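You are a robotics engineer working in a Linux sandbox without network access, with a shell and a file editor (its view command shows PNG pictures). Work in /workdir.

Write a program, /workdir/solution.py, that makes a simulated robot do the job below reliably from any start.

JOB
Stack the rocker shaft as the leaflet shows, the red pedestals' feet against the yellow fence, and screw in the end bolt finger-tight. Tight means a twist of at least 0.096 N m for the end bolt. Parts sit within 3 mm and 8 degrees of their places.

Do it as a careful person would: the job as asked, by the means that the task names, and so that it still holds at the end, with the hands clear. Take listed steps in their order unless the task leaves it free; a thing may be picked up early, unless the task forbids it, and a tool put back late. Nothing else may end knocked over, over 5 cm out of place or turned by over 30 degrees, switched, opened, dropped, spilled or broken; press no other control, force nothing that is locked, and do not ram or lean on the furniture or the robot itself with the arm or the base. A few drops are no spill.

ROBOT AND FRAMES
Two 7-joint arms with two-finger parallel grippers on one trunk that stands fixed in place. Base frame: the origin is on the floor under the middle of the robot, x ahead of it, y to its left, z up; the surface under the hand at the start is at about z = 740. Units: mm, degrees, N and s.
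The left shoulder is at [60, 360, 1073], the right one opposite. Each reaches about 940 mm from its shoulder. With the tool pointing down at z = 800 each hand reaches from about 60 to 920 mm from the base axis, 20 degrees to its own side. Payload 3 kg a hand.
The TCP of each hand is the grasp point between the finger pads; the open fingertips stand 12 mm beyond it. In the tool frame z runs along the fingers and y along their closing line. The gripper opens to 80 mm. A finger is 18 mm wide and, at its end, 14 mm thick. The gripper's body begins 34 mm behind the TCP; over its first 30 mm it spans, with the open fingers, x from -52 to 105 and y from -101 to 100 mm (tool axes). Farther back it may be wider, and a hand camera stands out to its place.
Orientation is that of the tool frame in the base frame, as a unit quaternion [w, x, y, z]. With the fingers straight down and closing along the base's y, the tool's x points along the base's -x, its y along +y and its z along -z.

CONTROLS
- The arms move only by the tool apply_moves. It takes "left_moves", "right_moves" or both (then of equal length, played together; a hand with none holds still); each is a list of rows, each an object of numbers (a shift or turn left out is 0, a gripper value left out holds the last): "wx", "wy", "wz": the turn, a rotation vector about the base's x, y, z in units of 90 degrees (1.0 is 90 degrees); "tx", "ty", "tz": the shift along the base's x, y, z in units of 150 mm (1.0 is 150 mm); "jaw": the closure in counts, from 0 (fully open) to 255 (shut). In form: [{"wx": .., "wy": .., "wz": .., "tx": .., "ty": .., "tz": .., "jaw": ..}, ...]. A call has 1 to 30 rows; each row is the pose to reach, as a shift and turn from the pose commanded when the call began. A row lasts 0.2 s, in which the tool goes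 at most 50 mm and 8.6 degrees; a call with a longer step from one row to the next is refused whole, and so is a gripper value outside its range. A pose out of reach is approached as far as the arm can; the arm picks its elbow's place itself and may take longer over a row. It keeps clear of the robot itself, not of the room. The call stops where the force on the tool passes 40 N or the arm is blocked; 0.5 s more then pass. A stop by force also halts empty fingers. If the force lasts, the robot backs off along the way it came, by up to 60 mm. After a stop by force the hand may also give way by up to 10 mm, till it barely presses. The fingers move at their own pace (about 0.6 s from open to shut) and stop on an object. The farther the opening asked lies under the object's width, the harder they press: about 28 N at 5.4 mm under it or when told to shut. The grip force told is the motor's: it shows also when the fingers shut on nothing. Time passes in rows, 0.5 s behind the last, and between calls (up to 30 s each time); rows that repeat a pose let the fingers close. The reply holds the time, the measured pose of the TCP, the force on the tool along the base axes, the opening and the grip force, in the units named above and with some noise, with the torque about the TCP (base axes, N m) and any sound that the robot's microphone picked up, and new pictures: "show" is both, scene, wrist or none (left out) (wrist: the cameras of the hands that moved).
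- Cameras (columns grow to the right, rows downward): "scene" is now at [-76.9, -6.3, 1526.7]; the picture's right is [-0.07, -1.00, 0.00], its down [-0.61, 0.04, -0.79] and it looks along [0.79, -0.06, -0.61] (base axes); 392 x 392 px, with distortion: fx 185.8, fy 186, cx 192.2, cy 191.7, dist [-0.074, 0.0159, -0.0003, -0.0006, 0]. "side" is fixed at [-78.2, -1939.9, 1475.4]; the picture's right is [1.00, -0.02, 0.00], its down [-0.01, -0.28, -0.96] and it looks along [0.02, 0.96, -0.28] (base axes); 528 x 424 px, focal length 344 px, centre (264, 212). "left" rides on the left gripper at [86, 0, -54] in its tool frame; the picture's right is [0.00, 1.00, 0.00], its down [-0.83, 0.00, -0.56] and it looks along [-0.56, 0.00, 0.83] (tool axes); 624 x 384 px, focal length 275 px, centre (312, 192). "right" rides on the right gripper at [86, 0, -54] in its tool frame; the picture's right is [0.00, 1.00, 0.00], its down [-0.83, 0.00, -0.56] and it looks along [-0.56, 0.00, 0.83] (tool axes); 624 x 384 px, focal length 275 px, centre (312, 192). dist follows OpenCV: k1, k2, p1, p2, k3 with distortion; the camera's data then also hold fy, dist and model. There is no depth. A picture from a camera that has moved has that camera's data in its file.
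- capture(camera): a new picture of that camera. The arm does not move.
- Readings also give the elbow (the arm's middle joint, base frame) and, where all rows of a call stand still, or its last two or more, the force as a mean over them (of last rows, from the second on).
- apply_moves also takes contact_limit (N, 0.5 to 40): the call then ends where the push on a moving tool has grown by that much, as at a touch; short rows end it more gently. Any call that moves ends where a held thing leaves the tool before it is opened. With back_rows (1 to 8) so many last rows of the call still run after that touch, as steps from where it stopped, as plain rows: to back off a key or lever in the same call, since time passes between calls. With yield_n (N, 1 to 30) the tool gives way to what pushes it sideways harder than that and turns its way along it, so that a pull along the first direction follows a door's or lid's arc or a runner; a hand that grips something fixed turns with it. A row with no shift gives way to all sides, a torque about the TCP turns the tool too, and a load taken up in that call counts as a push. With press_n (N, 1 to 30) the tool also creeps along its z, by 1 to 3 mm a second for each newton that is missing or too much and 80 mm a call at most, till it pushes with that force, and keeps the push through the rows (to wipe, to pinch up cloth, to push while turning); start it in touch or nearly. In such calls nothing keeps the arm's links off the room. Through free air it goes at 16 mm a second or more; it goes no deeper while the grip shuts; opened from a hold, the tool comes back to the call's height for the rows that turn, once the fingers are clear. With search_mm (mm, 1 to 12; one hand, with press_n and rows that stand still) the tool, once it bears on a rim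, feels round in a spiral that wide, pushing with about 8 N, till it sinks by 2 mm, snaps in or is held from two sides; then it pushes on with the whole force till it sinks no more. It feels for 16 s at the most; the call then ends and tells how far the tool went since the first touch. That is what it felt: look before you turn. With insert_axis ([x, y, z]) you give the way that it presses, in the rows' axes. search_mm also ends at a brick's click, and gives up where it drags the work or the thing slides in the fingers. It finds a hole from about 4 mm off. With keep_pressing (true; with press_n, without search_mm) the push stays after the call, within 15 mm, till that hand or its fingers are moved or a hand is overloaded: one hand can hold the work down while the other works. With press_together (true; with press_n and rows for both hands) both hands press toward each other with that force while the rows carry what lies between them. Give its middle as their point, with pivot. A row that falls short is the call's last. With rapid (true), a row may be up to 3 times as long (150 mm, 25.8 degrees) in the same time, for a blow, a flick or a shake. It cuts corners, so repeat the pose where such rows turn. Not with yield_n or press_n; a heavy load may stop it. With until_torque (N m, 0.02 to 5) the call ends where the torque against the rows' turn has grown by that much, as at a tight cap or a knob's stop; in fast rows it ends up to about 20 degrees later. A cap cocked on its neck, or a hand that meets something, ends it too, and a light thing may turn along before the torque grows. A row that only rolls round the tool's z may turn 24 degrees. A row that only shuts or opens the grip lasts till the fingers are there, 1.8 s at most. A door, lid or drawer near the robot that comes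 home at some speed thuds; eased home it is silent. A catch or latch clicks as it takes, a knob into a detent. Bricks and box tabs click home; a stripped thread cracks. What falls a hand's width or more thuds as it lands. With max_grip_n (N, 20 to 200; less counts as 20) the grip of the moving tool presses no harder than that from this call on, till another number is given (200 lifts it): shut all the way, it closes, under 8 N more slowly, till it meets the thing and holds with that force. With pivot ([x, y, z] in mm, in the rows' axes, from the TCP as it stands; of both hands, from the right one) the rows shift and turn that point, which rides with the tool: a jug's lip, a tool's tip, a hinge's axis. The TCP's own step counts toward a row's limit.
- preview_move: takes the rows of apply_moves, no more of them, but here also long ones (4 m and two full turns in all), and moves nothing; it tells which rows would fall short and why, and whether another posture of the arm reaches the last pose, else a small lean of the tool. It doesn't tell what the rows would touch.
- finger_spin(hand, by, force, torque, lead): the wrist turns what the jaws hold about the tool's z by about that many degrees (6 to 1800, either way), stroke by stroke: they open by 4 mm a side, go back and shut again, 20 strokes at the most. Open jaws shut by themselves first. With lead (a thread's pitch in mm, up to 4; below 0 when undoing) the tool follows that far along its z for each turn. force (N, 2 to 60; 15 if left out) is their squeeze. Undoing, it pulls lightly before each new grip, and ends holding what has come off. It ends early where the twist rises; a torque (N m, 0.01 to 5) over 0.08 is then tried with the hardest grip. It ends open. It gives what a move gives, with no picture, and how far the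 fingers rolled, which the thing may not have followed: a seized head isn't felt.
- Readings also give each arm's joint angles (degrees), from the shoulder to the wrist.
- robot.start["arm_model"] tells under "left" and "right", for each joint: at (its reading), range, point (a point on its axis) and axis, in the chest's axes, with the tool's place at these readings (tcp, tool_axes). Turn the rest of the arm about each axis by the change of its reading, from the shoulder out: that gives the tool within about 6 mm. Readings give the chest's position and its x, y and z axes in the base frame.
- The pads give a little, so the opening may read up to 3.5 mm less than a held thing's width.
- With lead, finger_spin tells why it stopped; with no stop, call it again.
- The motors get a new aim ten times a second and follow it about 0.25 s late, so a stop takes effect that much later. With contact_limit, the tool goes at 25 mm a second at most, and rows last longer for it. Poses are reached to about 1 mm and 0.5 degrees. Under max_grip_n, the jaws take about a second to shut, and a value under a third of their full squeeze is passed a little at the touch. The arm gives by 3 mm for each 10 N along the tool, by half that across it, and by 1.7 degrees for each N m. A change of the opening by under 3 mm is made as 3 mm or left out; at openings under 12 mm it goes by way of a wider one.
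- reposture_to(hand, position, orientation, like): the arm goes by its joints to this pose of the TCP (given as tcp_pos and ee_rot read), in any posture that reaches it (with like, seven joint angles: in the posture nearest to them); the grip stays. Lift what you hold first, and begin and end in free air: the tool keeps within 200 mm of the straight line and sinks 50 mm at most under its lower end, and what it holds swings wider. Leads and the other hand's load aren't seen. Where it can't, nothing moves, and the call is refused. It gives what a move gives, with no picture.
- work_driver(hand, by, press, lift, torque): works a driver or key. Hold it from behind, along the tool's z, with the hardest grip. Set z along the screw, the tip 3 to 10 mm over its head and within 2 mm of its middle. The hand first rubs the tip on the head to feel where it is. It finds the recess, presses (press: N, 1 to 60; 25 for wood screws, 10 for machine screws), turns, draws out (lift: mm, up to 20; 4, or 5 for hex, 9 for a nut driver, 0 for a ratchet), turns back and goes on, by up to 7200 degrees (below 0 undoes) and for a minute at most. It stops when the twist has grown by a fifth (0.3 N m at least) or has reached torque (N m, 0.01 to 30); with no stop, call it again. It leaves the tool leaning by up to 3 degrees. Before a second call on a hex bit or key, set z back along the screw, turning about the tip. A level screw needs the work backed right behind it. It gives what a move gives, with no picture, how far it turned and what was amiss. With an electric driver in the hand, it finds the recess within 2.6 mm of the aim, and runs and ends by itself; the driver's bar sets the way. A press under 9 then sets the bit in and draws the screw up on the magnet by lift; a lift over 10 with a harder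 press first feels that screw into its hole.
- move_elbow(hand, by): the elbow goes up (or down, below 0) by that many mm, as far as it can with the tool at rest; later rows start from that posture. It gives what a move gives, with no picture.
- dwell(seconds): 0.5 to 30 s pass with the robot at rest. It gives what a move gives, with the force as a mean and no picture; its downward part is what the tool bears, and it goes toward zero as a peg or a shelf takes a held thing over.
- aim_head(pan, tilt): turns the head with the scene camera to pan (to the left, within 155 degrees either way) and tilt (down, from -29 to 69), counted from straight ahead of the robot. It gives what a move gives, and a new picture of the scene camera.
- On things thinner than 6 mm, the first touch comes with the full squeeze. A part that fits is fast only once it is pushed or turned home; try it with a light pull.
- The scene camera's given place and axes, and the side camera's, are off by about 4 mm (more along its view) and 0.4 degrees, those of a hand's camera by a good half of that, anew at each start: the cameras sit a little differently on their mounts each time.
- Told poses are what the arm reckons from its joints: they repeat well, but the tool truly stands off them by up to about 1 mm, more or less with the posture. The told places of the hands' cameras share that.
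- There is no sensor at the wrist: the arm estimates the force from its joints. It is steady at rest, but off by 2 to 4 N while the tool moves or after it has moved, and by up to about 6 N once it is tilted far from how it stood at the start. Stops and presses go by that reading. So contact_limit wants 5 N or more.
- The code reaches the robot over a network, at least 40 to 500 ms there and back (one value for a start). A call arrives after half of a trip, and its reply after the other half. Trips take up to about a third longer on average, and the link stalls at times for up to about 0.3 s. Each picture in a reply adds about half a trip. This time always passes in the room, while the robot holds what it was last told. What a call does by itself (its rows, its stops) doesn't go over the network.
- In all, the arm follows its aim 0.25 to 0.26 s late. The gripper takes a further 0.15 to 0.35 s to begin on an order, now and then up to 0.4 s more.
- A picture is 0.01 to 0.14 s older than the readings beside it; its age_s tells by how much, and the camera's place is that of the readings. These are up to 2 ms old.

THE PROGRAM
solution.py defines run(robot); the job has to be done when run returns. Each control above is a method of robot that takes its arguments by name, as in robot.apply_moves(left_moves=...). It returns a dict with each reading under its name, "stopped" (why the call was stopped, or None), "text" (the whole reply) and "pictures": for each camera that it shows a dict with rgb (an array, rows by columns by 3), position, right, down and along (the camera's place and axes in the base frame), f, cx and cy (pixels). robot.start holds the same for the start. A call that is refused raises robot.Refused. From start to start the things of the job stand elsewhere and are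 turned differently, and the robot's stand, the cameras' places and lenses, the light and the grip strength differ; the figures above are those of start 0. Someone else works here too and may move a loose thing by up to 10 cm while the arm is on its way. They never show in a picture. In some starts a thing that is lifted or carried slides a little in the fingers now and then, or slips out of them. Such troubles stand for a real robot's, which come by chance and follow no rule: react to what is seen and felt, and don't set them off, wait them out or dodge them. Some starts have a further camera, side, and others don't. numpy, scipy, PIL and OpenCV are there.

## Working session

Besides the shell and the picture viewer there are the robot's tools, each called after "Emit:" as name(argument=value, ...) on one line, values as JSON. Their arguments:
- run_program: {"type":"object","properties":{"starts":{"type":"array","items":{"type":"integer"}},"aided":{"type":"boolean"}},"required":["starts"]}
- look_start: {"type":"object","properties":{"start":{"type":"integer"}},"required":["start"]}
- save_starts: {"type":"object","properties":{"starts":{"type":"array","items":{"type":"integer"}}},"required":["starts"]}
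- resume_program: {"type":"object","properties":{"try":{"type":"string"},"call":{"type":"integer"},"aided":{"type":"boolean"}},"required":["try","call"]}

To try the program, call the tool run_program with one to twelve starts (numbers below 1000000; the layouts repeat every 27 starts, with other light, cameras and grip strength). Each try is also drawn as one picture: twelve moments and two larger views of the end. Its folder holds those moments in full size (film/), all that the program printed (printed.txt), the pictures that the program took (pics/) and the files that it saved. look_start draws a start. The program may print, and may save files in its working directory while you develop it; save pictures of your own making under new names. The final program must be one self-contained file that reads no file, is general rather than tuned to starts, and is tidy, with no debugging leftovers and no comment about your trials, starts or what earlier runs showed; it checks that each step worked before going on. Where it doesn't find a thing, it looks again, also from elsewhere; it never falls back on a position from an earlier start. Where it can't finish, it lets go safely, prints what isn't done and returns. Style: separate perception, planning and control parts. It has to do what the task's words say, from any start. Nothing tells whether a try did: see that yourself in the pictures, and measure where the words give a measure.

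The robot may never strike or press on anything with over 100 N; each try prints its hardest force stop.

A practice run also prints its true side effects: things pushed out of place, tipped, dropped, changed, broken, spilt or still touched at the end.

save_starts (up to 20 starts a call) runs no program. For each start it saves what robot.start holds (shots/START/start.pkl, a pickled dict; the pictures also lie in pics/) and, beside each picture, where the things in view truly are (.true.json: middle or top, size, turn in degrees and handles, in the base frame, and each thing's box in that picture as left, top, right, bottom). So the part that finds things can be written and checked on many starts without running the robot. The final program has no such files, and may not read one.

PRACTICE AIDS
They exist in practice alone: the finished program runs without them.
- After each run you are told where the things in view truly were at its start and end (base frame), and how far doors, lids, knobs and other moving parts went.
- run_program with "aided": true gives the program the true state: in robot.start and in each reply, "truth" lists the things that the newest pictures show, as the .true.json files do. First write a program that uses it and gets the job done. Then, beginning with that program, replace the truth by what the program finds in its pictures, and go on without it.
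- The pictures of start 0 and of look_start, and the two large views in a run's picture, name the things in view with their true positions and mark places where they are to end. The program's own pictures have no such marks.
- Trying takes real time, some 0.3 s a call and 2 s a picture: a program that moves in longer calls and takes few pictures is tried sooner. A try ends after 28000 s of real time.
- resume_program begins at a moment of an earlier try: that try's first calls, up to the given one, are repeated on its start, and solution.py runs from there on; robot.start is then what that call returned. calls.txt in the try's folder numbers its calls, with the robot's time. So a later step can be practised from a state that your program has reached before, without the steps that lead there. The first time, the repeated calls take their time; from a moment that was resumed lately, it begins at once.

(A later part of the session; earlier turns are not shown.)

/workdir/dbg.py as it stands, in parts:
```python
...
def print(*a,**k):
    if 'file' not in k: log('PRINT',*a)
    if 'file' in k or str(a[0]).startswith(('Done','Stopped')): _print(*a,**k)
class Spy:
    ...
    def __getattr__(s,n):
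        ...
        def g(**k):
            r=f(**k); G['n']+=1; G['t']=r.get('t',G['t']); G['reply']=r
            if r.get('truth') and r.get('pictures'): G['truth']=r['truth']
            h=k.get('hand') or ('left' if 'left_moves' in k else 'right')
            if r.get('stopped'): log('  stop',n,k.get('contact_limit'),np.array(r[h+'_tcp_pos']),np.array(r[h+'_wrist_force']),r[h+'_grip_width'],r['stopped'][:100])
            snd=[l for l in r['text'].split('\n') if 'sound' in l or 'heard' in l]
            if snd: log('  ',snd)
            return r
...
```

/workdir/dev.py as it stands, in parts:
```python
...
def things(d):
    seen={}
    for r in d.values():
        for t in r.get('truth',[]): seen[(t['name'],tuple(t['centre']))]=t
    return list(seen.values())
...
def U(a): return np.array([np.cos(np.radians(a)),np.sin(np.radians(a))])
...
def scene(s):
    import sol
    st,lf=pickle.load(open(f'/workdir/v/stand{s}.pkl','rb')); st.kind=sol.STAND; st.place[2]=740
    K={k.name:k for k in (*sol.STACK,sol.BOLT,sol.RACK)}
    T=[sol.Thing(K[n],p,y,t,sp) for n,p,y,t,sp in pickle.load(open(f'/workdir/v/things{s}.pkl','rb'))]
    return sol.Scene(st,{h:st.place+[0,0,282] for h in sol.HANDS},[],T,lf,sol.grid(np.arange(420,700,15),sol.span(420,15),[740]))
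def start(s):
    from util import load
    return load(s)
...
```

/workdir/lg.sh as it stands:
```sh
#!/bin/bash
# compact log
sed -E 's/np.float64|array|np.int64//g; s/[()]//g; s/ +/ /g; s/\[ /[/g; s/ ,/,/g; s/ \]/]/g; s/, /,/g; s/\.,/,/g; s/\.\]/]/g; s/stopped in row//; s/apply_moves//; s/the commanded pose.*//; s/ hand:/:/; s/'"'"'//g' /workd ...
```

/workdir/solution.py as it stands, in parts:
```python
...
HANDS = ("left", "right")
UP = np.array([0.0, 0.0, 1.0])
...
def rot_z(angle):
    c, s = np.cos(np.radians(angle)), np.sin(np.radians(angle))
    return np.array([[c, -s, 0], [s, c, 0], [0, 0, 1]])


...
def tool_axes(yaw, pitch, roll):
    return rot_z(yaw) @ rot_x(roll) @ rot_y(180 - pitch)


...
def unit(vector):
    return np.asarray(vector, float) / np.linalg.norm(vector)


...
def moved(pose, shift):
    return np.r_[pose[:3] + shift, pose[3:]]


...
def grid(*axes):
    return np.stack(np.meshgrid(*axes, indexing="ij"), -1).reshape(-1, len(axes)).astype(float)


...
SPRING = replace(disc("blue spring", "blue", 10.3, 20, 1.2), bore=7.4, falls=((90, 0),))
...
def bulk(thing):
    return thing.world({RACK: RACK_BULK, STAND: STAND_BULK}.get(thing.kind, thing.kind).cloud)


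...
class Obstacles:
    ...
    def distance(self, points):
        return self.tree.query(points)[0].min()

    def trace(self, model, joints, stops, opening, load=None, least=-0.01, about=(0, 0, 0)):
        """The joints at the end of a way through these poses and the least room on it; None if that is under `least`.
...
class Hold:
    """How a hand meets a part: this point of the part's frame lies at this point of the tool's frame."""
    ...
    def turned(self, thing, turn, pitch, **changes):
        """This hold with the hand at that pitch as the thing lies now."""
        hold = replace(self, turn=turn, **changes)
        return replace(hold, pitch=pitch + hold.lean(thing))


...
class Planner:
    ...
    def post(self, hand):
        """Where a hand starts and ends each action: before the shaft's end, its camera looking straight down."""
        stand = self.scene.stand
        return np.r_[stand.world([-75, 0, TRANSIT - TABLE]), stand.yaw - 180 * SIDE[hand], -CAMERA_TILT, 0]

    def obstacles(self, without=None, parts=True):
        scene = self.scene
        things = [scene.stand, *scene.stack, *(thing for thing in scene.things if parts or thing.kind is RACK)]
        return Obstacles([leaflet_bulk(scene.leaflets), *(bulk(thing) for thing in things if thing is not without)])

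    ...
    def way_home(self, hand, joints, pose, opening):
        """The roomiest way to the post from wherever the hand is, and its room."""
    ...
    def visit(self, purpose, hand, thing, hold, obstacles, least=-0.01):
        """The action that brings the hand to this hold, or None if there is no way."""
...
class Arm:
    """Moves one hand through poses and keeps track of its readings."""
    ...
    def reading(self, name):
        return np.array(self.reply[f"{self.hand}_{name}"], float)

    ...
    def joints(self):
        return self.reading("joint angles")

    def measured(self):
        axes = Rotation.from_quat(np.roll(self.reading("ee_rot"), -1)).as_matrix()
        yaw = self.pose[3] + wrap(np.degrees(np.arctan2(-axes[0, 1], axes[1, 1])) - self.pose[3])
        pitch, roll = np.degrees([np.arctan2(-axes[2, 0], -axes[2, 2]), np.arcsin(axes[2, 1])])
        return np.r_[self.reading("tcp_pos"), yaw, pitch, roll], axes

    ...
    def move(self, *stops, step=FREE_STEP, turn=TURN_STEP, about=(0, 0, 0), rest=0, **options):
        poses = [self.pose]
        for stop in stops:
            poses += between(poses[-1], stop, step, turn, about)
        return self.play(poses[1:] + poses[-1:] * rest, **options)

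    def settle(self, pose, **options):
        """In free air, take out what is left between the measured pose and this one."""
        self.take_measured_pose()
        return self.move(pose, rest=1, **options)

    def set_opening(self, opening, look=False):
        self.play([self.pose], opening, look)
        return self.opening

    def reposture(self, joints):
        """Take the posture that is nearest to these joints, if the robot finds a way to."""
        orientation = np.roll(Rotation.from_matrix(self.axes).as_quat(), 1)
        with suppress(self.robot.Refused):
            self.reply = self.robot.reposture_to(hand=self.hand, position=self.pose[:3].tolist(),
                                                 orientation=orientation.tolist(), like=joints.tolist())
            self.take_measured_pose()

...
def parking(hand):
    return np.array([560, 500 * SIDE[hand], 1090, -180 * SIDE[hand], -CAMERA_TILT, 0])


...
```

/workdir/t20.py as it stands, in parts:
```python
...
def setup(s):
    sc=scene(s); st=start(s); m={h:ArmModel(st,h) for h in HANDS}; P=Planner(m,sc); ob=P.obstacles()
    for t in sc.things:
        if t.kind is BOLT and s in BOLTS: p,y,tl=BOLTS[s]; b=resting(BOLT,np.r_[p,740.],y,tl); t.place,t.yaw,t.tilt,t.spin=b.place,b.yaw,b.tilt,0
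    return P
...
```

```bash
cd /workdir; sed -n 1,60p src/c_view.py
```

```text
# ======================================================================================================
# Perception: pictures and the fitting of edges
# ======================================================================================================

CAMERA_TILT = 34.2
CAMERA_PLACE = np.array([85.3, 0.0, -53.8])
CAMERA_AXES = rot_y(-CAMERA_TILT) @ rot_z(90)

# Corners of a finger in the tool frame, y counted outward from the face of its pad.
FINGER_CORNERS = np.array([[8.39, 9.35, 10.61], [8.5, 9.41, -4.97], [8.8, 8.04, -5.01], [-8.5, 7.86, -5.1],
                           [-8.78, 0.13, -4.64], [6.98, -0.18, 11.52], [8.44, 14.38, 10.54],
                           [8.38, 14.48, -2.82], [9.98, 25.52, -21.84]])
FINGER_EDGES = ((0, 1), (2, 3), (3, 4), (5, 0), (7, 6), (8, 7))
# Boxes that hold one finger, as (x, y, z) ranges in the same measure.
FINGER_BOXES = (((-9, 9), (0, 14.5), (-5, 12)), ((-10, 10), (7.5, 21), (-14, -3)), ((-11, 11), (7.5, 26.5), (-34, -14)))


def ramp(value, low, high):
    return np.clip((value - low) / (high - low), 0, 1)


class View:
    """A picture of a hand camera, with the place of its hand and the colour classes of its pixels."""

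    def __init__(self, reply, hand, mount_error):
        picture = reply["pictures"][hand]
        told = np.stack([picture["right"], picture["down"], picture["along"]], 1)
        self.axes = Rotation.from_matrix(told @ CAMERA_AXES.T).as_matrix()
        self.tcp = np.array(reply[hand + "_tcp_pos"], float)
        self.opening = reply[hand + "_grip_width"]
        self.focal = picture["f"]
        self.centre = np.array([picture["cx"], picture["cy"]]) - 0.5
        self.mount_error = mount_error
        self.rgb = np.asarray(picture["rgb"], np.float32)
        self.size = np.array(self.rgb.shape[1::-1])
        red, green, blue = np.log(cv2.GaussianBlur(self.rgb, (0, 0), 0.8) + 6).transpose(2, 0, 1)
        purple, warm = (red + blue) / 2 - green, (red - blue) / 2
        table = (purple < -0.08) & (np.abs(warm + 0.04) < 0.2)
        table |= not table.any()
        self.purple, self.warm = purple - np.median(purple[table]), warm - np.median(warm[table])
        self.light = green - np.median(green[table])

    def colour(self, name):
        """How far each pixel, from 0 to 1, has this colour; measured against the green of the table."""
        purple, warm = self.purple, self.warm
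        if name == "red":
            return ramp(purple, 0.18, 0.32)
        if name == "blue":
            return ramp(warm, -0.12, -0.3)
        if name == "yellow":
            return ramp(warm, 0.16, 0.32) * ramp(purple, 0.1, 0.03)
        if name == "brass":
            return ramp(warm, 0.14, 0.28) * ramp(purple, 0.26, 0.18)
        if name == "copper":
            return ramp(warm, 0.16, 0.28) * ramp(purple, 0.05, 0.12) * ramp(purple, 0.31, 0.24)
        if name == "wood":
            return ramp(warm, 0.16, 0.28) * ramp(purple, 0.0, 0.06) * ramp(purple, 0.35, 0.25)
        if name == "grey":
            return ramp(purple, 0.04, 0.1) * ramp(np.abs(warm - 0.04), 0.26, 0.16)
```

View /workdir/v/lay2124.png

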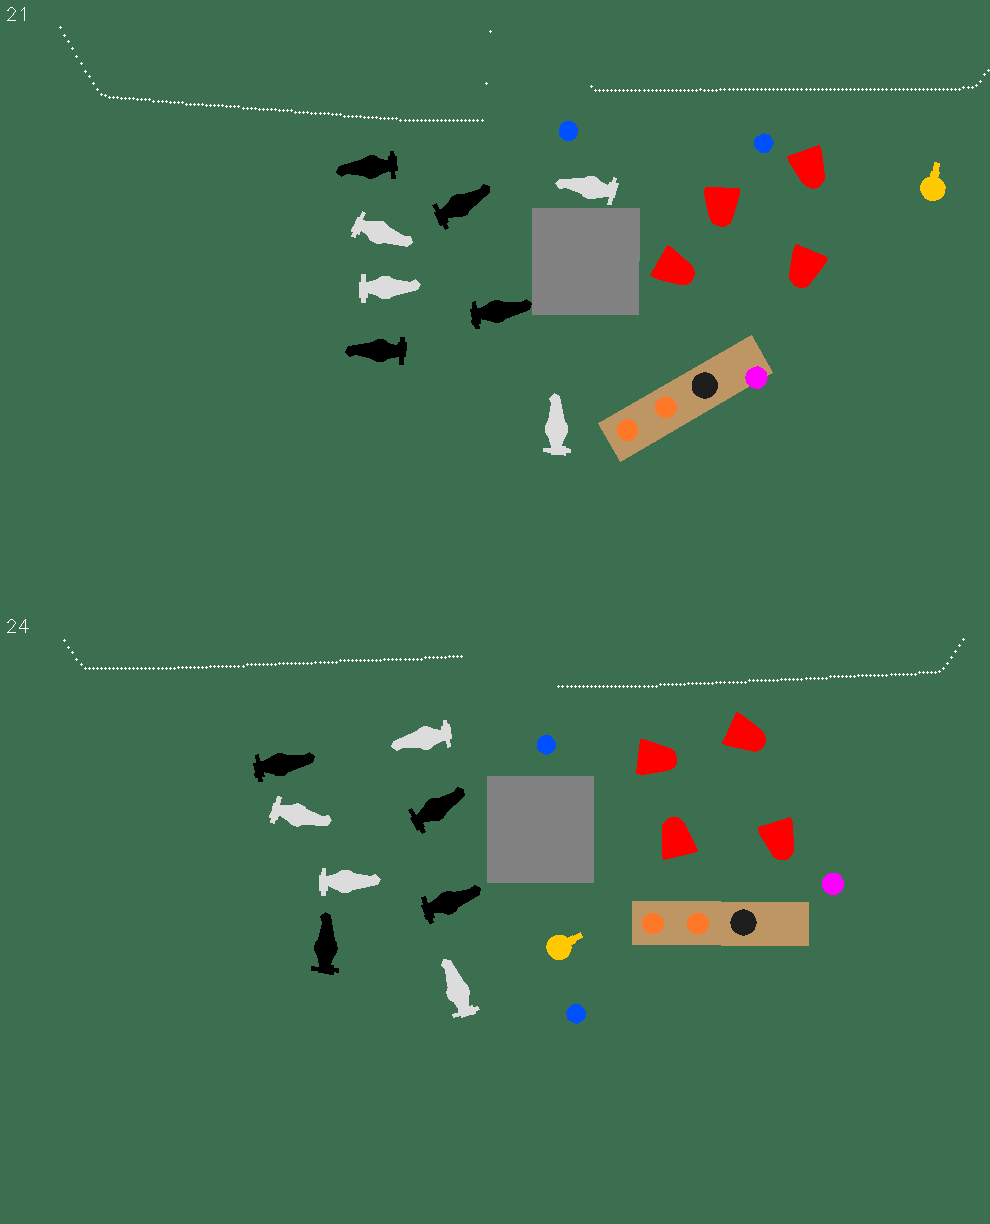

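```bash
cd /workdir; ls runs/032_start51/ | grep -v pkl; ls runs/032_start51/film | head -20; ls start0 start0/pics; ls shots | head -40
```

```text
calls.txt
film
film.png
log.txt
pics
printed.txt
solution.py
00_0s.png
01_42s.png
02_112s.png
03_193s.png
04_269s.png
05_382s.png
06_530s.png
07_736s.png
08_959s.png
09_1226s.png
10_1463s.png
11_1707s.png
start0:
pics

start0/pics:
000_left.json
000_left.png
000_right.json
000_right.png
000_scene.json
000_scene.png
000_side.json
000_side.png
0
1
10
11
12
13
14
15
16
17
18
19
2
20
21
22
23
24
25
26
3
4
5
6
7
8
9
```

```bash
cd /workdir; cat > x_spr.py <<'E'
import sys; sys.path.insert(0,'/workdir')
from t20 import *
cv2.setNumThreads(1)
CONF=[(170,-36,40),(127,23,-43),(167,0,-57),(-85,-52,38),(167,-12,-55)]
def corner_of(ang,op):
    corners=grid([-8.5,8.5],[-op/2-14.5,op/2+14.5],[11]); up=tool_axes(*ang)[2]
    c=corners[(corners@up).argmin()]; return c,-np.sign(c),np.abs(up)+1e-3
def bore(t,ang,shift,err,op=80):
    c,sg,u=corner_of(ang,op); at=c+sg*(1/u-u)*7.2/np.sqrt(np.sum(u**-2)-1)
    return Hold(np.r_[err,20]@t.axes,at,0,roll=ang[2],opening=op).turned(t,ang[0]-t.yaw,ang[1]),shift
def face(t,ang,shift,err,op=80):
    c,sg,u=corner_of(ang,op); A=tool_axes(*ang)
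    ways=[unit(A[:,k]*-sg[k]*[1,1,0]+1e-9) for k in range(3)]; k=int(np.argmax([w@shift for w in ways])); i,j=[m for m in range(3) if m!=k]
    n=np.hypot(u[i],u[j]); at=c.copy(); at[i]+=sg[i]*5*u[j]/n; at[j]+=sg[j]*5*u[i]/n
    at[i]+=sg[i]*3*u[i]/n; at[j]+=sg[j]*3*u[j]/n
    return Hold((np.r_[err,20]-11*ways[k])@t.axes,at,0,roll=ang[2],opening=op).turned(t,ang[0]-t.yaw,ang[1]),ways[k]*100
def run(robot):
    st=[t for t in robot.start['truth']]
    S=[s for s in range(27) if np.allclose(start(s)['right_tcp_pos'],robot.start['right_tcp_pos'],atol=.5) and np.allclose(start(s)['left_tcp_pos'],robot.start['left_tcp_pos'],atol=.5)][0]
    P=setup(S); sc=P.scene; arms={h:Arm(robot,h) for h in HANDS}
    for h,a in arms.items(): a.move(np.r_[parking(h)[:2],1120,a.pose[3:]],parking(h))
    a=arms['right']; t=min((t for t in sc.things if t.kind is SPRING),key=lambda t:t.place[0]); sc.things.remove(t)
    spots=grid(np.arange(430,620,20),np.arange(-300,100,20),[740]); ob=P.obstacles(); home=spots[np.argmax(np.minimum(ob.tree.query(spots)[0],150)+spots[:,0]/100)]
    print('layout',S,'spring',t.place,'home',home)
    def look(p):
        a.move(np.r_[p[:2],900,180,-10,0],opening=40,rest=1,look=True)
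        c=[x for x in a.reply['truth'] if 'spring' in x['name']]; x=min(c,key=lambda x:np.linalg.norm(np.array(x['centre'])-p))
        return np.r_[x['centre'][:2],740.],x['tilt']
    def topost():
        a.move(P.post('right'))
        if np.abs(a.joints-P.postures['right']).max()>7: a.reposture(P.postures['right']); a.move(P.post('right'))
        P.joints['right']=a.joints
    topost(); p,tilt=look(t.place)
    mode={0:bore,1:bore,2:face}[S%3]; rng=np.random.default_rng(S)
    for ang in CONF*2:
        if tilt>20: break
        a.move(np.r_[p[:2],800,180,0,0]); a.move(np.r_[p[:2],756,180,0,0],step=15); a.set_opening(0); a.move(np.r_[p[:2],820,180,0,0],np.r_[home[:2],820,180,0,0],np.r_[home[:2],756.5,180,0,0],step=20,rest=1); a.set_opening(40)
        p,tilt=look(home); topost(); t.place=p
        for rot in (0,30,-30,60,-60,90,-90,120,-120,150,-150,180):
            err=2*U(rng.uniform(0,360))
            hold,shift=mode(t,(ang[0]+rot,*ang[1:]),rot_z(rot)@[-20,-100,0],err)
            act=P.visit('drag','right',t,hold,ob)
            if act and ob.trace(P.models['right'],act.joints,[act.pose,moved(act.pose,shift),moved(act.pose,shift+90*UP)],80) and min(ob.distance(bulk(t)+k*shift) for k in (.3,.6,1))>20: break
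        else: print('no way',ang); continue
        pose=act.pose; a.move(*act.way[1:],opening=80); a.move(moved(pose,22*UP)); a.settle(moved(pose,16*UP))
        if mode is bore:
            touched=not a.move(moved(pose,-4*UP),step=1.5,contact_limit=5); pressed=moved(a.pose,-0.5*UP)
        else:
            touched=not a.move(pose,step=2,contact_limit=5); pressed=a.pose
        dz=a.measured()[0][2]-pose[2]; f0=a.reading('wrist_force')
        ok=a.move(pressed,moved(pressed,shift),step=5,contact_limit=20); f1=a.reading('wrist_force')
        a.move(moved(a.pose,20*UP),step=7); a.move(moved(a.pose,70*UP)); 
        w,_=P.way_home('right',a.joints,a.pose,80); a.move(*w); topost()
        q,tilt=look(p+shift); d=(q-p)@rot_z(rot)
        print(mode.__name__,ang,'rot',rot,'err',(np.r_[err,0]@rot_z(rot))[:2].round(1),'touch',touched,'dz %.1f'%dz,f0,f1,ok,'want',(shift@rot_z(rot))[:2].round(),'got',d[:2].round(),'tilt',tilt,flush=True); p=q
E
cp x_spr.py solution.py; OMP_NUM_THREADS=1 python -c "
from t20 import *
for s in range(27):
    print(s,[t.place[:2].round() for t in scene(s).things if t.kind is SPRING],start(s)['right_tcp_pos'])"
```

```text
0 [array([497., -65.]), array([ 802., -254.])] [502.2, -131.8, 1179.0]
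1 [array([ 794., -198.]), array([ 668., -131.])] [564.6, -234.3, 1208.6]
2 [array([ 696., -319.]), array([ 626., -421.])] [620.4, -234.6, 1217.9]
3 [array([598., -62.]), array([ 776., -336.])] [612.3, -150.7, 1158.2]
4 [array([ 730., -160.]), array([589., 106.])] [602.9, -86.8, 1138.6]
5 [array([ 403., -370.]), array([ 791., -472.])] [521.9, -170.7, 1141.8]
6 [array([ 702., -408.]), array([ 824., -286.])] [584.3, -259.8, 1220.3]
7 [array([ 804., -203.]), array([ 704., -474.])] [501.8, -198.9, 1142.6]
8 [array([488.,  46.]), array([ 470., -250.])] [536.5, -170.3, 1128.7]
9 [array([ 516., -278.]), array([ 572., -444.])] [515.5, -261.9, 1180.7]
10 [array([ 725., -264.]), array([576.,  14.])] [535.9, -69.0, 1191.7]
11 [array([ 622., -306.]), array([ 398., -160.])] [569.5, -235.4, 1140.5]
12 [array([778., -82.]), array([ 709., -391.])] [642.1, -158.1, 1136.3]
13 [array([ 840., -257.]), array([ 805., -340.])] [473.3, -105.3, 1219.4]
14 [array([ 654., -296.]), array([ 483., -186.])] [609.0, -64.7, 1215.8]
15 [array([562., -42.]), array([846., -26.])] [527.5, -173.4, 1127.5]
16 [array([ 792., -264.]), array([ 571., -416.])] [533.0, -113.9, 1168.8]
17 [array([580., -96.]), array([ 838., -208.])] [582.7, -235.6, 1157.4]
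18 [array([ 716., -220.]), array([ 755., -358.])] [618.6, -49.7, 1189.2]
19 [array([ 682., -368.]), array([ 747., -264.])] [563.2, -71.4, 1118.9]
20 [array([ 780., -210.]), array([ 732., -142.])] [641.2, -176.6, 1134.6]
21 [array([ 842., -298.]), array([855., -81.])] [595.0, -324.1, 1217.3]
22 [array([788.,   8.]), array([ 768., -204.])] [483.2, -42.7, 1194.5]
23 [array([ 768., -456.]), array([ 786., -168.])] [518.3, -160.9, 1203.0]
24 [array([554., -90.]), array([853., -56.])] [665.8, -144.9, 1153.4]
25 [array([ 752., -264.]), array([ 646., -333.])] [647.2, -136.2, 1175.3]
26 [array([ 486., -104.]), array([ 814., -127.])] [595.2, -227.6, 1205.6]
```

```bash
cd /workdir; sed -i 's/for ang in CONF\*2:/for ang in CONF:/' x_spr.py; cp x_spr.py solution.py
```

```text
(no output)
```

Emit:
run_program(starts=[0,10,8,14], aided=true)

```text
start 0: the program ran to its end; ended at 72 s after 27 calls; force stops 0; side effects: none; picture: runs/033_start0/film.png
truly, at the start (base frame, mm): exhaust rocker middle [592.0, 214.0, 747.0], turned 85.0 degrees; rocker pedestal middle [576.0, -24.0, 749.0], turned 175.0 degrees; intake rocker middle [579.0, 64.0, 747.0], turned 135.0 degrees; spacer spring middle [803.0, -254.0, 750.0], turned 45.0 degrees; intake rocker middle [641.0, 215.0, 747.0], turned 85.0 degrees; rocker pedestal middle [765.0, -148.0, 749.0], turned 169.0 degrees; exhaust rocker middle [674.0, 104.0, 747.0], turned -102.0 degrees; copper ring middle [605.0, -125.0, 766.0], turned -86.0 degrees; oil feed banjo middle [748.0, -243.0, 745.0], turned -11.0 degrees; copper ring middle [605.0, -175.0, 766.0], turned -95.0 degrees; exhaust rocker middle [744.0, 119.0, 747.0], turned -77.0 degrees; rocker pedestal middle [797.0, -1.0, 749.0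], turned -74.0 degrees; intake rocker middle [742.0, 225.0, 747.0], turned -99.0 degrees; spacer spring middle [497.0, -66.0, 750.0], turned -146.0 degrees; intake rocker middle [834.0, 104.0, 747.0], turned -178.0 degrees; rocker pedestal middle [844.0, -166.0, 749.0], turned -173.0 degrees
truly, at the end (base frame, mm): exhaust rocker middle [592.0, 214.0, 747.0], turned 85.0 degrees; rocker pedestal middle [576.0, -24.0, 749.0], turned 175.0 degrees; intake rocker middle [579.0, 64.0, 747.0], turned 135.0 degrees; spacer spring middle [803.0, -254.0, 750.0], turned 45.0 degrees; intake rocker middle [641.0, 215.0, 747.0], turned 85.0 degrees; rocker pedestal middle [765.0, -148.0, 749.0], turned 169.0 degrees; exhaust rocker middle [674.0, 104.0, 747.0], turned -102.0 degrees; copper ring middle [605.0, -125.0, 766.0], turned -86.0 degrees; oil feed banjo middle [748.0, -243.0, 745.0], turned -11.0 degrees; exhaust rocker middle [744.0, 119.0, 747.0], turned -77.0 degrees; rocker pedestal middle [797.0, -1.0, 749.0], turned -74.0 degrees; intake rocker middle [742.0, 225.0, 747.0], turned -99.0 degrees; spacer spring middle [424.0, -318.0, 751.0], turned 166.0 degrees; intake rocker middle [834.0, 104.0, 747.0], turned -178.0 degrees; rocker pedestal middle [844.0, -166.0, 749.0], turned -173.0 degrees; exhaust rocker middle [829.0, 193.0, 747.0], turned -79.0 degrees
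layout 0 spring [497. -65. 740.] home [ 430. -300.  740.]
bore (170, -36, 40) rot 0 err [-1.3 -1.5] touch True dz 1.6 [-0.7 -1.   3.3] [-0.2  0.9  2.3] True want [ -20. -100.] got [ -6. -18.] tilt 90

start 10: the program ran to its end; ended at 163 s after 65 calls; force stops 0; side effects: none; picture: runs/033_start10/film.png
truly, at the start (base frame, mm): exhaust rocker middle [548.0, 284.0, 747.0], turned -63.0 degrees; rocker pedestal middle [688.0, -36.0, 749.0], turned -117.0 degrees; intake rocker middle [527.0, 141.0, 747.0], turned -115.0 degrees; spacer spring middle [725.0, -265.0, 750.0], turned 64.0 degrees; intake rocker middle [645.0, 287.0, 747.0], turned -95.0 degrees; rocker pedestal middle [713.0, -170.0, 749.0], turned -147.0 degrees; exhaust rocker middle [642.0, 167.0, 747.0], turned 151.0 degrees; copper ring middle [605.0, -52.0, 766.0], turned -86.0 degrees; oil feed banjo middle [522.0, -80.0, 745.0], turned 42.0 degrees; copper ring middle [606.0, -102.0, 766.0], turned -95.0 degrees; exhaust rocker middle [742.0, 181.0, 747.0], turned 130.0 degrees; rocker pedestal middle [815.0, -11.0, 749.0], turned 9.0 degrees; intake rocker middle [713.0, 312.0, 747.0], turned -94.0 degrees; spacer spring middle [576.0, 13.0, 750.0], turned -123.0 degrees; intake rocker middle [827.0, 119.0, 747.0], turned -116.0 degrees; rocker pedestal middle [785.0, -88.0, 749.0], turned 87.0 degrees
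truly, at the end (base frame, mm): exhaust rocker middle [548.0, 284.0, 747.0], turned -63.0 degrees; rocker pedestal middle [688.0, -36.0, 749.0], turned -117.0 degrees; intake rocker middle [527.0, 141.0, 747.0], turned -115.0 degrees; spacer spring middle [725.0, -265.0, 750.0], turned 64.0 degrees; intake rocker middle [645.0, 287.0, 747.0], turned -95.0 degrees; rocker pedestal middle [713.0, -170.0, 749.0], turned -147.0 degrees; exhaust rocker middle [642.0, 167.0, 747.0], turned 151.0 degrees; copper ring middle [605.0, -52.0, 766.0], turned -86.0 degrees; oil feed banjo middle [522.0, -80.0, 745.0], turned 42.0 degrees; copper ring middle [606.0, -102.0, 766.0], turned -95.0 degrees; exhaust rocker middle [742.0, 181.0, 747.0], turned 130.0 degrees; rocker pedestal middle [815.0, -11.0, 749.0], turned 9.0 degrees; intake rocker middle [713.0, 312.0, 747.0], turned -94.0 degrees; spacer spring middle [447.0, -320.0, 750.0], turned -141.0 degrees; intake rocker middle [827.0, 119.0, 747.0], turned -116.0 degrees; rocker pedestal middle [785.0, -88.0, 749.0], turned 87.0 degrees
layout 10 spring [576.5  13.5 740. ] home [ 430. -300.  740.]
bore (170, -36, 40) rot 0 err [ 1.9 -0.5] touch True dz 0.8 [ 0.6 -0.9 -0.1] [1.8 2.2 7.5] True want [ -20. -100.] got [ -26. -102.] tilt 0
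bore (127, 23, -43) rot 90 err [-1.9  0.7] touch True dz 0.0 [0.6 1.3 2. ] [ 0.4 -0.3  0. ] True want [ -20. -100.] got [  1. -21.] tilt 0
bore (167, 0, -57) rot 60 err [-1.1 -1.7] touch True dz 0.4 [1.  2.1 1.3] [2.7 0.6 0.9] True want [ -20. -100.] got [ -9. -25.] tilt 90

start 8: the program ran to its end; ended at 172 s after 75 calls; force stops 0; side effects: none; picture: runs/033_start8/film.png
truly, at the start (base frame, mm): exhaust rocker middle [413.0, 54.0, 747.0], turned 121.0 degrees; rocker pedestal middle [547.0, -140.0, 749.0], turned -96.0 degrees; intake rocker middle [551.0, 37.0, 747.0], turned -126.0 degrees; spacer spring middle [488.0, 47.0, 750.0], turned -142.0 degrees; intake rocker middle [508.0, 190.0, 747.0], turned -62.0 degrees; rocker pedestal middle [555.0, -259.0, 749.0], turned 163.0 degrees; exhaust rocker middle [614.0, 161.0, 747.0], turned -80.0 degrees; copper ring middle [450.0, -33.0, 766.0], turned -77.0 degrees; oil feed banjo middle [561.0, -379.0, 745.0], turned 90.0 degrees; copper ring middle [458.0, -83.0, 766.0], turned -86.0 degrees; exhaust rocker middle [686.0, 94.0, 747.0], turned 59.0 degrees; rocker pedestal middle [639.0, -129.0, 749.0], turned -87.0 degrees; intake rocker middle [651.0, 273.0, 747.0], turned -96.0 degrees; spacer spring middle [469.0, -251.0, 750.0], turned -16.0 degrees; intake rocker middle [784.0, 10.0, 747.0], turned 59.0 degrees; rocker pedestal middle [712.0, -292.0, 749.0], turned 84.0 degrees
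truly, at the end (base frame, mm): exhaust rocker middle [413.0, 54.0, 747.0], turned 121.0 degrees; rocker pedestal middle [547.0, -140.0, 749.0], turned -96.0 degrees; intake rocker middle [551.0, 37.0, 747.0], turned -126.0 degrees; spacer spring middle [488.0, 47.0, 750.0], turned -142.0 degrees; intake rocker middle [508.0, 190.0, 747.0], turned -62.0 degrees; rocker pedestal middle [555.0, -259.0, 749.0], turned 163.0 degrees; exhaust rocker middle [614.0, 161.0, 747.0], turned -80.0 degrees; copper ring middle [450.0, -33.0, 766.0], turned -77.0 degrees; oil feed banjo middle [561.0, -379.0, 745.0], turned 90.0 degrees; copper ring middle [458.0, -83.0, 766.0], turned -86.0 degrees; exhaust rocker middle [686.0, 94.0, 747.0], turned 59.0 degrees; rocker pedestal middle [639.0, -129.0, 749.0], turned -87.0 degrees; intake rocker middle [651.0, 273.0, 747.0], turned -96.0 degrees; spacer spring middle [430.0, -279.0, 750.0], turned -21.0 degrees; intake rocker middle [784.0, 10.0, 747.0], turned 59.0 degrees; rocker pedestal middle [712.0, -292.0, 749.0], turned 84.0 degrees
layout 8 spring [ 470.  -249.5  740. ] home [ 430. -280.  740.]
face (170, -36, 40) rot -90 err [-0.8 -1.8] touch True dz 1.0 [1.4 0.5 1.6] [ 2.4 -1.   4.4] True want [ 62. -78.] got [ 55. -83.] tilt 0
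face (127, 23, -43) rot -150 err [2.  0.1] touch False dz 0.4 [-1.5 -0.2  2. ] [-1.6 -2.2  4.4] True want [-80. -60.] got [-76. -56.] tilt 0
no way (167, 0, -57)
no way (-85, -52, 38)
no way (167, -12, -55)

start 14: the program ran to its end; ended at 153 s after 70 calls; force stops 0; side effects: none; picture: runs/033_start14/film.png
truly, at the start (base frame, mm): exhaust rocker middle [566.0, 335.0, 747.0], turned 142.0 degrees; rocker pedestal middle [672.0, -57.0, 749.0], turned -95.0 degrees; intake rocker middle [480.0, 62.0, 747.0], turned 113.0 degrees; intake rocker middle [678.0, 338.0, 747.0], turned -122.0 degrees; rocker pedestal middle [721.0, -181.0, 749.0], turned 176.0 degrees; exhaust rocker middle [636.0, 194.0, 747.0], turned -80.0 degrees; copper ring middle [602.0, -18.0, 766.0], turned -89.0 degrees; oil feed banjo middle [475.0, -44.0, 745.0], turned -169.0 degrees; copper ring middle [599.0, -68.0, 766.0], turned -98.0 degrees; exhaust rocker middle [793.0, 65.0, 747.0], turned -89.0 degrees; rocker pedestal middle [743.0, -73.0, 749.0], turned -64.0 degrees; intake rocker middle [603.0, 122.0, 747.0], turned 177.0 degrees; spacer spring middle [653.0, -297.0, 750.0], turned -24.0 degrees; intake rocker middle [810.0, 195.0, 747.0], turned 179.0 degrees; rocker pedestal middle [787.0, -188.0, 749.0], turned -110.0 degrees; exhaust rocker middle [773.0, 338.0, 747.0], turned -108.0 degrees
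truly, at the end (base frame, mm): exhaust rocker middle [566.0, 335.0, 747.0], turned 142.0 degrees; rocker pedestal middle [672.0, -57.0, 749.0], turned -95.0 degrees; intake rocker middle [480.0, 62.0, 747.0], turned 113.0 degrees; intake rocker middle [678.0, 338.0, 747.0], turned -122.0 degrees; rocker pedestal middle [721.0, -181.0, 749.0], turned 176.0 degrees; exhaust rocker middle [636.0, 194.0, 747.0], turned -80.0 degrees; copper ring middle [602.0, -18.0, 766.0], turned -89.0 degrees; oil feed banjo middle [475.0, -44.0, 745.0], turned -169.0 degrees; copper ring middle [599.0, -68.0, 766.0], turned -98.0 degrees; exhaust rocker middle [793.0, 65.0, 747.0], turned -89.0 degrees; rocker pedestal middle [743.0, -73.0, 749.0], turned -64.0 degrees; intake rocker middle [603.0, 122.0, 747.0], turned 177.0 degrees; spacer spring middle [653.0, -297.0, 750.0], turned -24.0 degrees; intake rocker middle [810.0, 195.0, 747.0], turned 179.0 degrees; rocker pedestal middle [787.0, -188.0, 749.0], turned -110.0 degrees; exhaust rocker middle [773.0, 338.0, 747.0], turned -108.0 degrees
layout 14 spring [ 483.  -185.5  740. ] home [ 430. -160.  740.]
face (170, -36, 40) rot -30 err [ 0.4 -1.9] touch True dz 2.7 [ 0.3 -0.7  1.9] [ 2.8 -0.2  2.7] True want [ 62. -78.] got [ 61. -81.] tilt 0
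face (127, 23, -43) rot 60 err [-1.6 -1.1] touch True dz 1.1 [-1.4 -0.9  1.2] [0.  2.6 4.2] True want [-80. -60.] got [-81. -60.] tilt 0
no way (167, 0, -57)
no way (-85, -52, 38)
no way (167, -12, -55)
```

```bash
cd /workdir; ./lg.sh 032_start18 | head -60 | cut -c1-260
```

```text
[14 51] SURVEY#1 True 20 [709.8 50.7 740] 0.1 {left: [710.5,50.7,1022.3],right: [709.2,50.7,1021.5]} [end bolt,[657.8,-273,755.2],109]
[14 51] ACTION 0 black rocker carry,left,black rocker,[806.5,234,753.5,-84,0,0],room 29,open 38,[495,195,740],0.0 33s
[21 99] table#2 black rocker 1 s0.67 [807.9,234.1,740],21,0.0 moved [1.4 0.1 -0] err [68.5,67.9,-0],13.2,0
[22 102] table#3 black rocker 2 s0.62 [808,234.2,740],21,0.0 moved [0.1 0.1 -0] err [68.6,67.9,-0],13.1,0
[32 124] table#4 black rocker 1 s0.67 [495.3,194.7,740],0,0.0 moved [0.3 -0.3 -0] err [-82.4,-100.3,-0],113.2,0
[37 135] ACTION 0 black rocker drag,left,silver rocker,[843.5,129.2,766.9,-2.5,27.2,0],room 12,open 80,[795,220,740],0.0 2s
[39 145] table#5 silver rocker 1 s0.53 [847.7,70.1,740],128,0.0 moved [2.7 0.1 0] err [2,0.4,0],-0.1,0
[40 149] table#6 silver rocker 2 s0.53 [847.7,70,740],128,0.0 moved [-0.1 -0.1 0] err [2,0.3,0],-0.2,0
[42 155] stop  5 [846.1 128.7 769.5] [0.1 -0.4 2.1] 80.0  17 left: the force on the tool changed by as much as was asked; the commanded 
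[46 166] table#7 silver rocker 1 s0.55 [798,218.7,740],129,0.0 moved [0.3 -1.3 0] err [2.3,0,0],0.7,0
[51 180] ACTION 0 black rocker stack,left,black rocker,[499.3,189.7,753.5,-179.8,0,0],room 30,open 80,None 0s
[53 184] table#8 black rocker 1 s0.64 [495.2,194.9,740],-1,0.0 moved [-0.1 0.2 -0] err [-82.5,-100.1,-0],112.5,0
[54 188] table#9 black rocker 2 s0.65 [495.2,195.1,740],-1,0.0 moved [-0. 0.2 -0] err [-82.5,-99.9,-0],112.5,0
[59 200] hand#10 s0.34 black rocker [-0,0,0],0.0,-0.7 w 67.8 true tilt 0
[69 227] shaft#11 black rocker s0.44 [0.9,0.1,-0.9],2.9 true [29,115.6,-34.3],8.0,0
[69 227] shaft#12 black rocker s0.44 [0.9,0.1,-0.9],2.9 true [29,115.6,-34.3],8.0,0
[71 232] ACTION 1 red pedestal stack,right,red pedestal,[837.2,-198.1,755.7,172.5,-15,0],room 30,open 51,None 1s
[78 250] table#13 red pedestal 1 s0.85 [822,-195.9,740],-7,0.0 moved [0.5 0.1 0] err [-0.5,1,0],0.0,0
[79 254] table#14 red pedestal 2 s0.86 [822.2,-196.2,740],-7,0.0 moved [0.1 -0.3 0] err [-0.4,0.7,0],0.2,0
[84 267] hand#15 s0.49 red pedestal [0.1,-0,0],-0.1,0.2 w 37.4 true tilt 19
[94 292] shaft#16 red pedestal s0.63 [-0.8,0.3,1.1],-0.6 true [1.3,-0.7,0.5],0.0,0
[94 292] shaft#17 black rocker s0.36 [-1.2,0.2,-1.1],2.8 true [-0.5,-0.6,-0.3],3.0,0
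[99 301] ACTION 2 silver rocker stack,right,silver rocker,[556.1,125.2,753.5,129,0,0],room 30,open 80,None 0s
[101 307] table#18 silver rocker 1 s0.59 [555.9,131.1,740],-50,0.0 moved [-1.6 -0.4 -0] err [-1.3,0.5,-0],0.2,0
[102 310] table#19 silver rocker 2 s0.59 [556,131.2,740],-50,0.0 moved [0.1 0.1 0] err [-1.2,0.6,0],-0.0,0
[107 323] stop  None [622.7 63.5 1062.3] [-0.6 1.1 2.6] 17.8  20 right: the held thing left the tool; 
[107 323] [heard: thud]
[107 323] PRINT silver rocker: it slipped out of the fingers
[124 368] SURVEY#20 True 18 [709.8 50.7 740] 0.1 {left: [710.5,50.7,1022.3],right: [709.2,50.7,1021.5]} [end bolt,[658.3,-273,755.2],109]
[124 368] ACTION 2 silver rocker stack,left,silver rocker,[797,225.2,753.5,-52.5,0,0],room 24,open 80,None 0s
[127 396] table#21 silver rocker 1 s0.58 [797.3,218.7,740],129,0.0 moved [1.8 -0.3 0] err [1.6,0.1,0],0.5,0
[128 399] table#22 silver rocker 2 s0.58 [797.2,218.8,740],128,0.0 moved [-0. 0. 0] err [1.5,0.1,0],0.4,0
[134 416] hand#23 s0.36 silver rocker [0.4,0.1,-0.9],0.6,-7.1 w 67.6 true tilt 39
[144 441] shaft#24 silver rocker s0.48 [-0.3,-0.3,0.8],3.1 true [-0.5,-0.6,-0.3],3.0,0
[144 441] shaft#25 black rocker s0.39 [0.6,0.2,-0.9],2.7 true [29,115.6,-34.3],8.0,0
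[144 441] shaft#26 silver rocker s0.48 [-0.3,-0.3,0.8],3.1 true [-0.5,-0.6,-0.3],3.0,0
[149 451] ACTION 3 blue spring stack,right,blue spring,[716,-219.5,755,120,0,0],room 30,open 34,None 1s
[156 469] table#27 blue spring 1 s0.60 [716.5,-220.1,740],5,0.0 moved [0.5 -0.6 0] err [-0.5,0.9,0],-138.9,0
[157 473] table#28 blue spring 2 s0.60 [716.6,-220.2,740],8,0.0 moved [0.1 -0.1 -0] err [-0.4,0.8,-0],-135.7,0
[162 486] hand#29 s0.26 blue spring [0.3,0.3,0.3],-1.1,0.0 w 20.0 true tilt 34
[172 510] shaft#30 blue spring s0.51 [-1,-0.4,0.1],-1.8 true [0.8,-1.7,0.5],-169.0,0
[172 510] shaft#31 silver rocker s0.44 [-1.7,0,-0.2],2.9 true [-0.5,-0.6,-0.3],3.0,0
[177 519] ACTION 4 silver rocker stack,left,silver rocker,[650.5,324.4,753.5,-174,0,0],room 30,open 80,None 0s
[184 536] table#32 silver rocker 1 s0.57 [646.5,328.8,740],6,0.0 moved [0.5 -0.2 0] err [-0.1,0.6,0],-0.1,0
[185 540] table#33 silver rocker 2 s0.56 [646.8,328.8,740],6,0.0 moved [0.3 -0. 0] err [0.1,0.6,0],-0.5,0
[190 553] hand#34 s0.19 silver rocker [0.1,0.1,-0.1],-0.4,-1.3 w 67.6 true tilt 34
[200 578] shaft#35 silver rocker s0.50 [-0.6,-0.3,0.9],3.5 true [-0.5,-0.6,-0.3],3.0,0
[200 578] shaft#36 silver rocker s0.44 [-0.3,-0.3,0.7],3.0 true [-0.5,-0.6,-0.3],3.0,0
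[200 578] shaft#37 silver rocker s0.50 [-0.6,-0.3,0.9],3.5 true [-0.5,-0.6,-0.3],3.0,0
[205 587] ACTION 5 red pedestal carry,right,red pedestal,[704,-36.9,756.1,243,-44,0],room 26,open 56,[510,-165,740],0.0 3s
[212 607] table#38 red pedestal 1 s0.86 [699.1,-29.2,740],-27,0.0 moved [0.6 -0.2 0] err [-0.3,1,0],0.1,0
[213 610] table#39 red pedestal 2 s0.85 [699.1,-29.2,740],-27,0.0 moved [-0. -0. 0] err [-0.4,1,0],-0.1,0
[215 615] stop  8 [704.7 -37. 760.7] [0.6 0. 2.1] 56.8  6 right: the force on the tool changed by as much as was asked; the commanded 
[215 615] PRINT red pedestal: the fingers landed on something
[232 668] SURVEY#40 True 15 [709.8 50.7 740] 0.1 {left: [710.5,50.7,1022.3],right: [709.2,50.7,1021.5]} [end bolt,[657.6,-272.1,755.2],109]
[232 668] ACTION 5 red pedestal carry,right,red pedestal,[704,-36.9,756.1,243,-44,0],room 26,open 56,[510,-165,740],0.0 2s
[239 706] table#41 red pedestal 1 s0.86 [699.1,-29.2,740],-27,0.0 moved [0.6 -0.2 0] err [-0.4,1,0],-0.2,0
[240 710] table#42 red pedestal 2 s0.85 [699.1,-29,740],-27,0.0 moved [-0. 0.1 0] err [-0.4,1.1,0],-0.3,0
[242 714] stop  8 [704.5 -37.1 760.6] [-1.5 -2. 2.3] 56.8  6 right: the force on the tool changed by as much as was asked; the commanded 
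[242 714] PRINT red pedestal: the fingers landed on something
```

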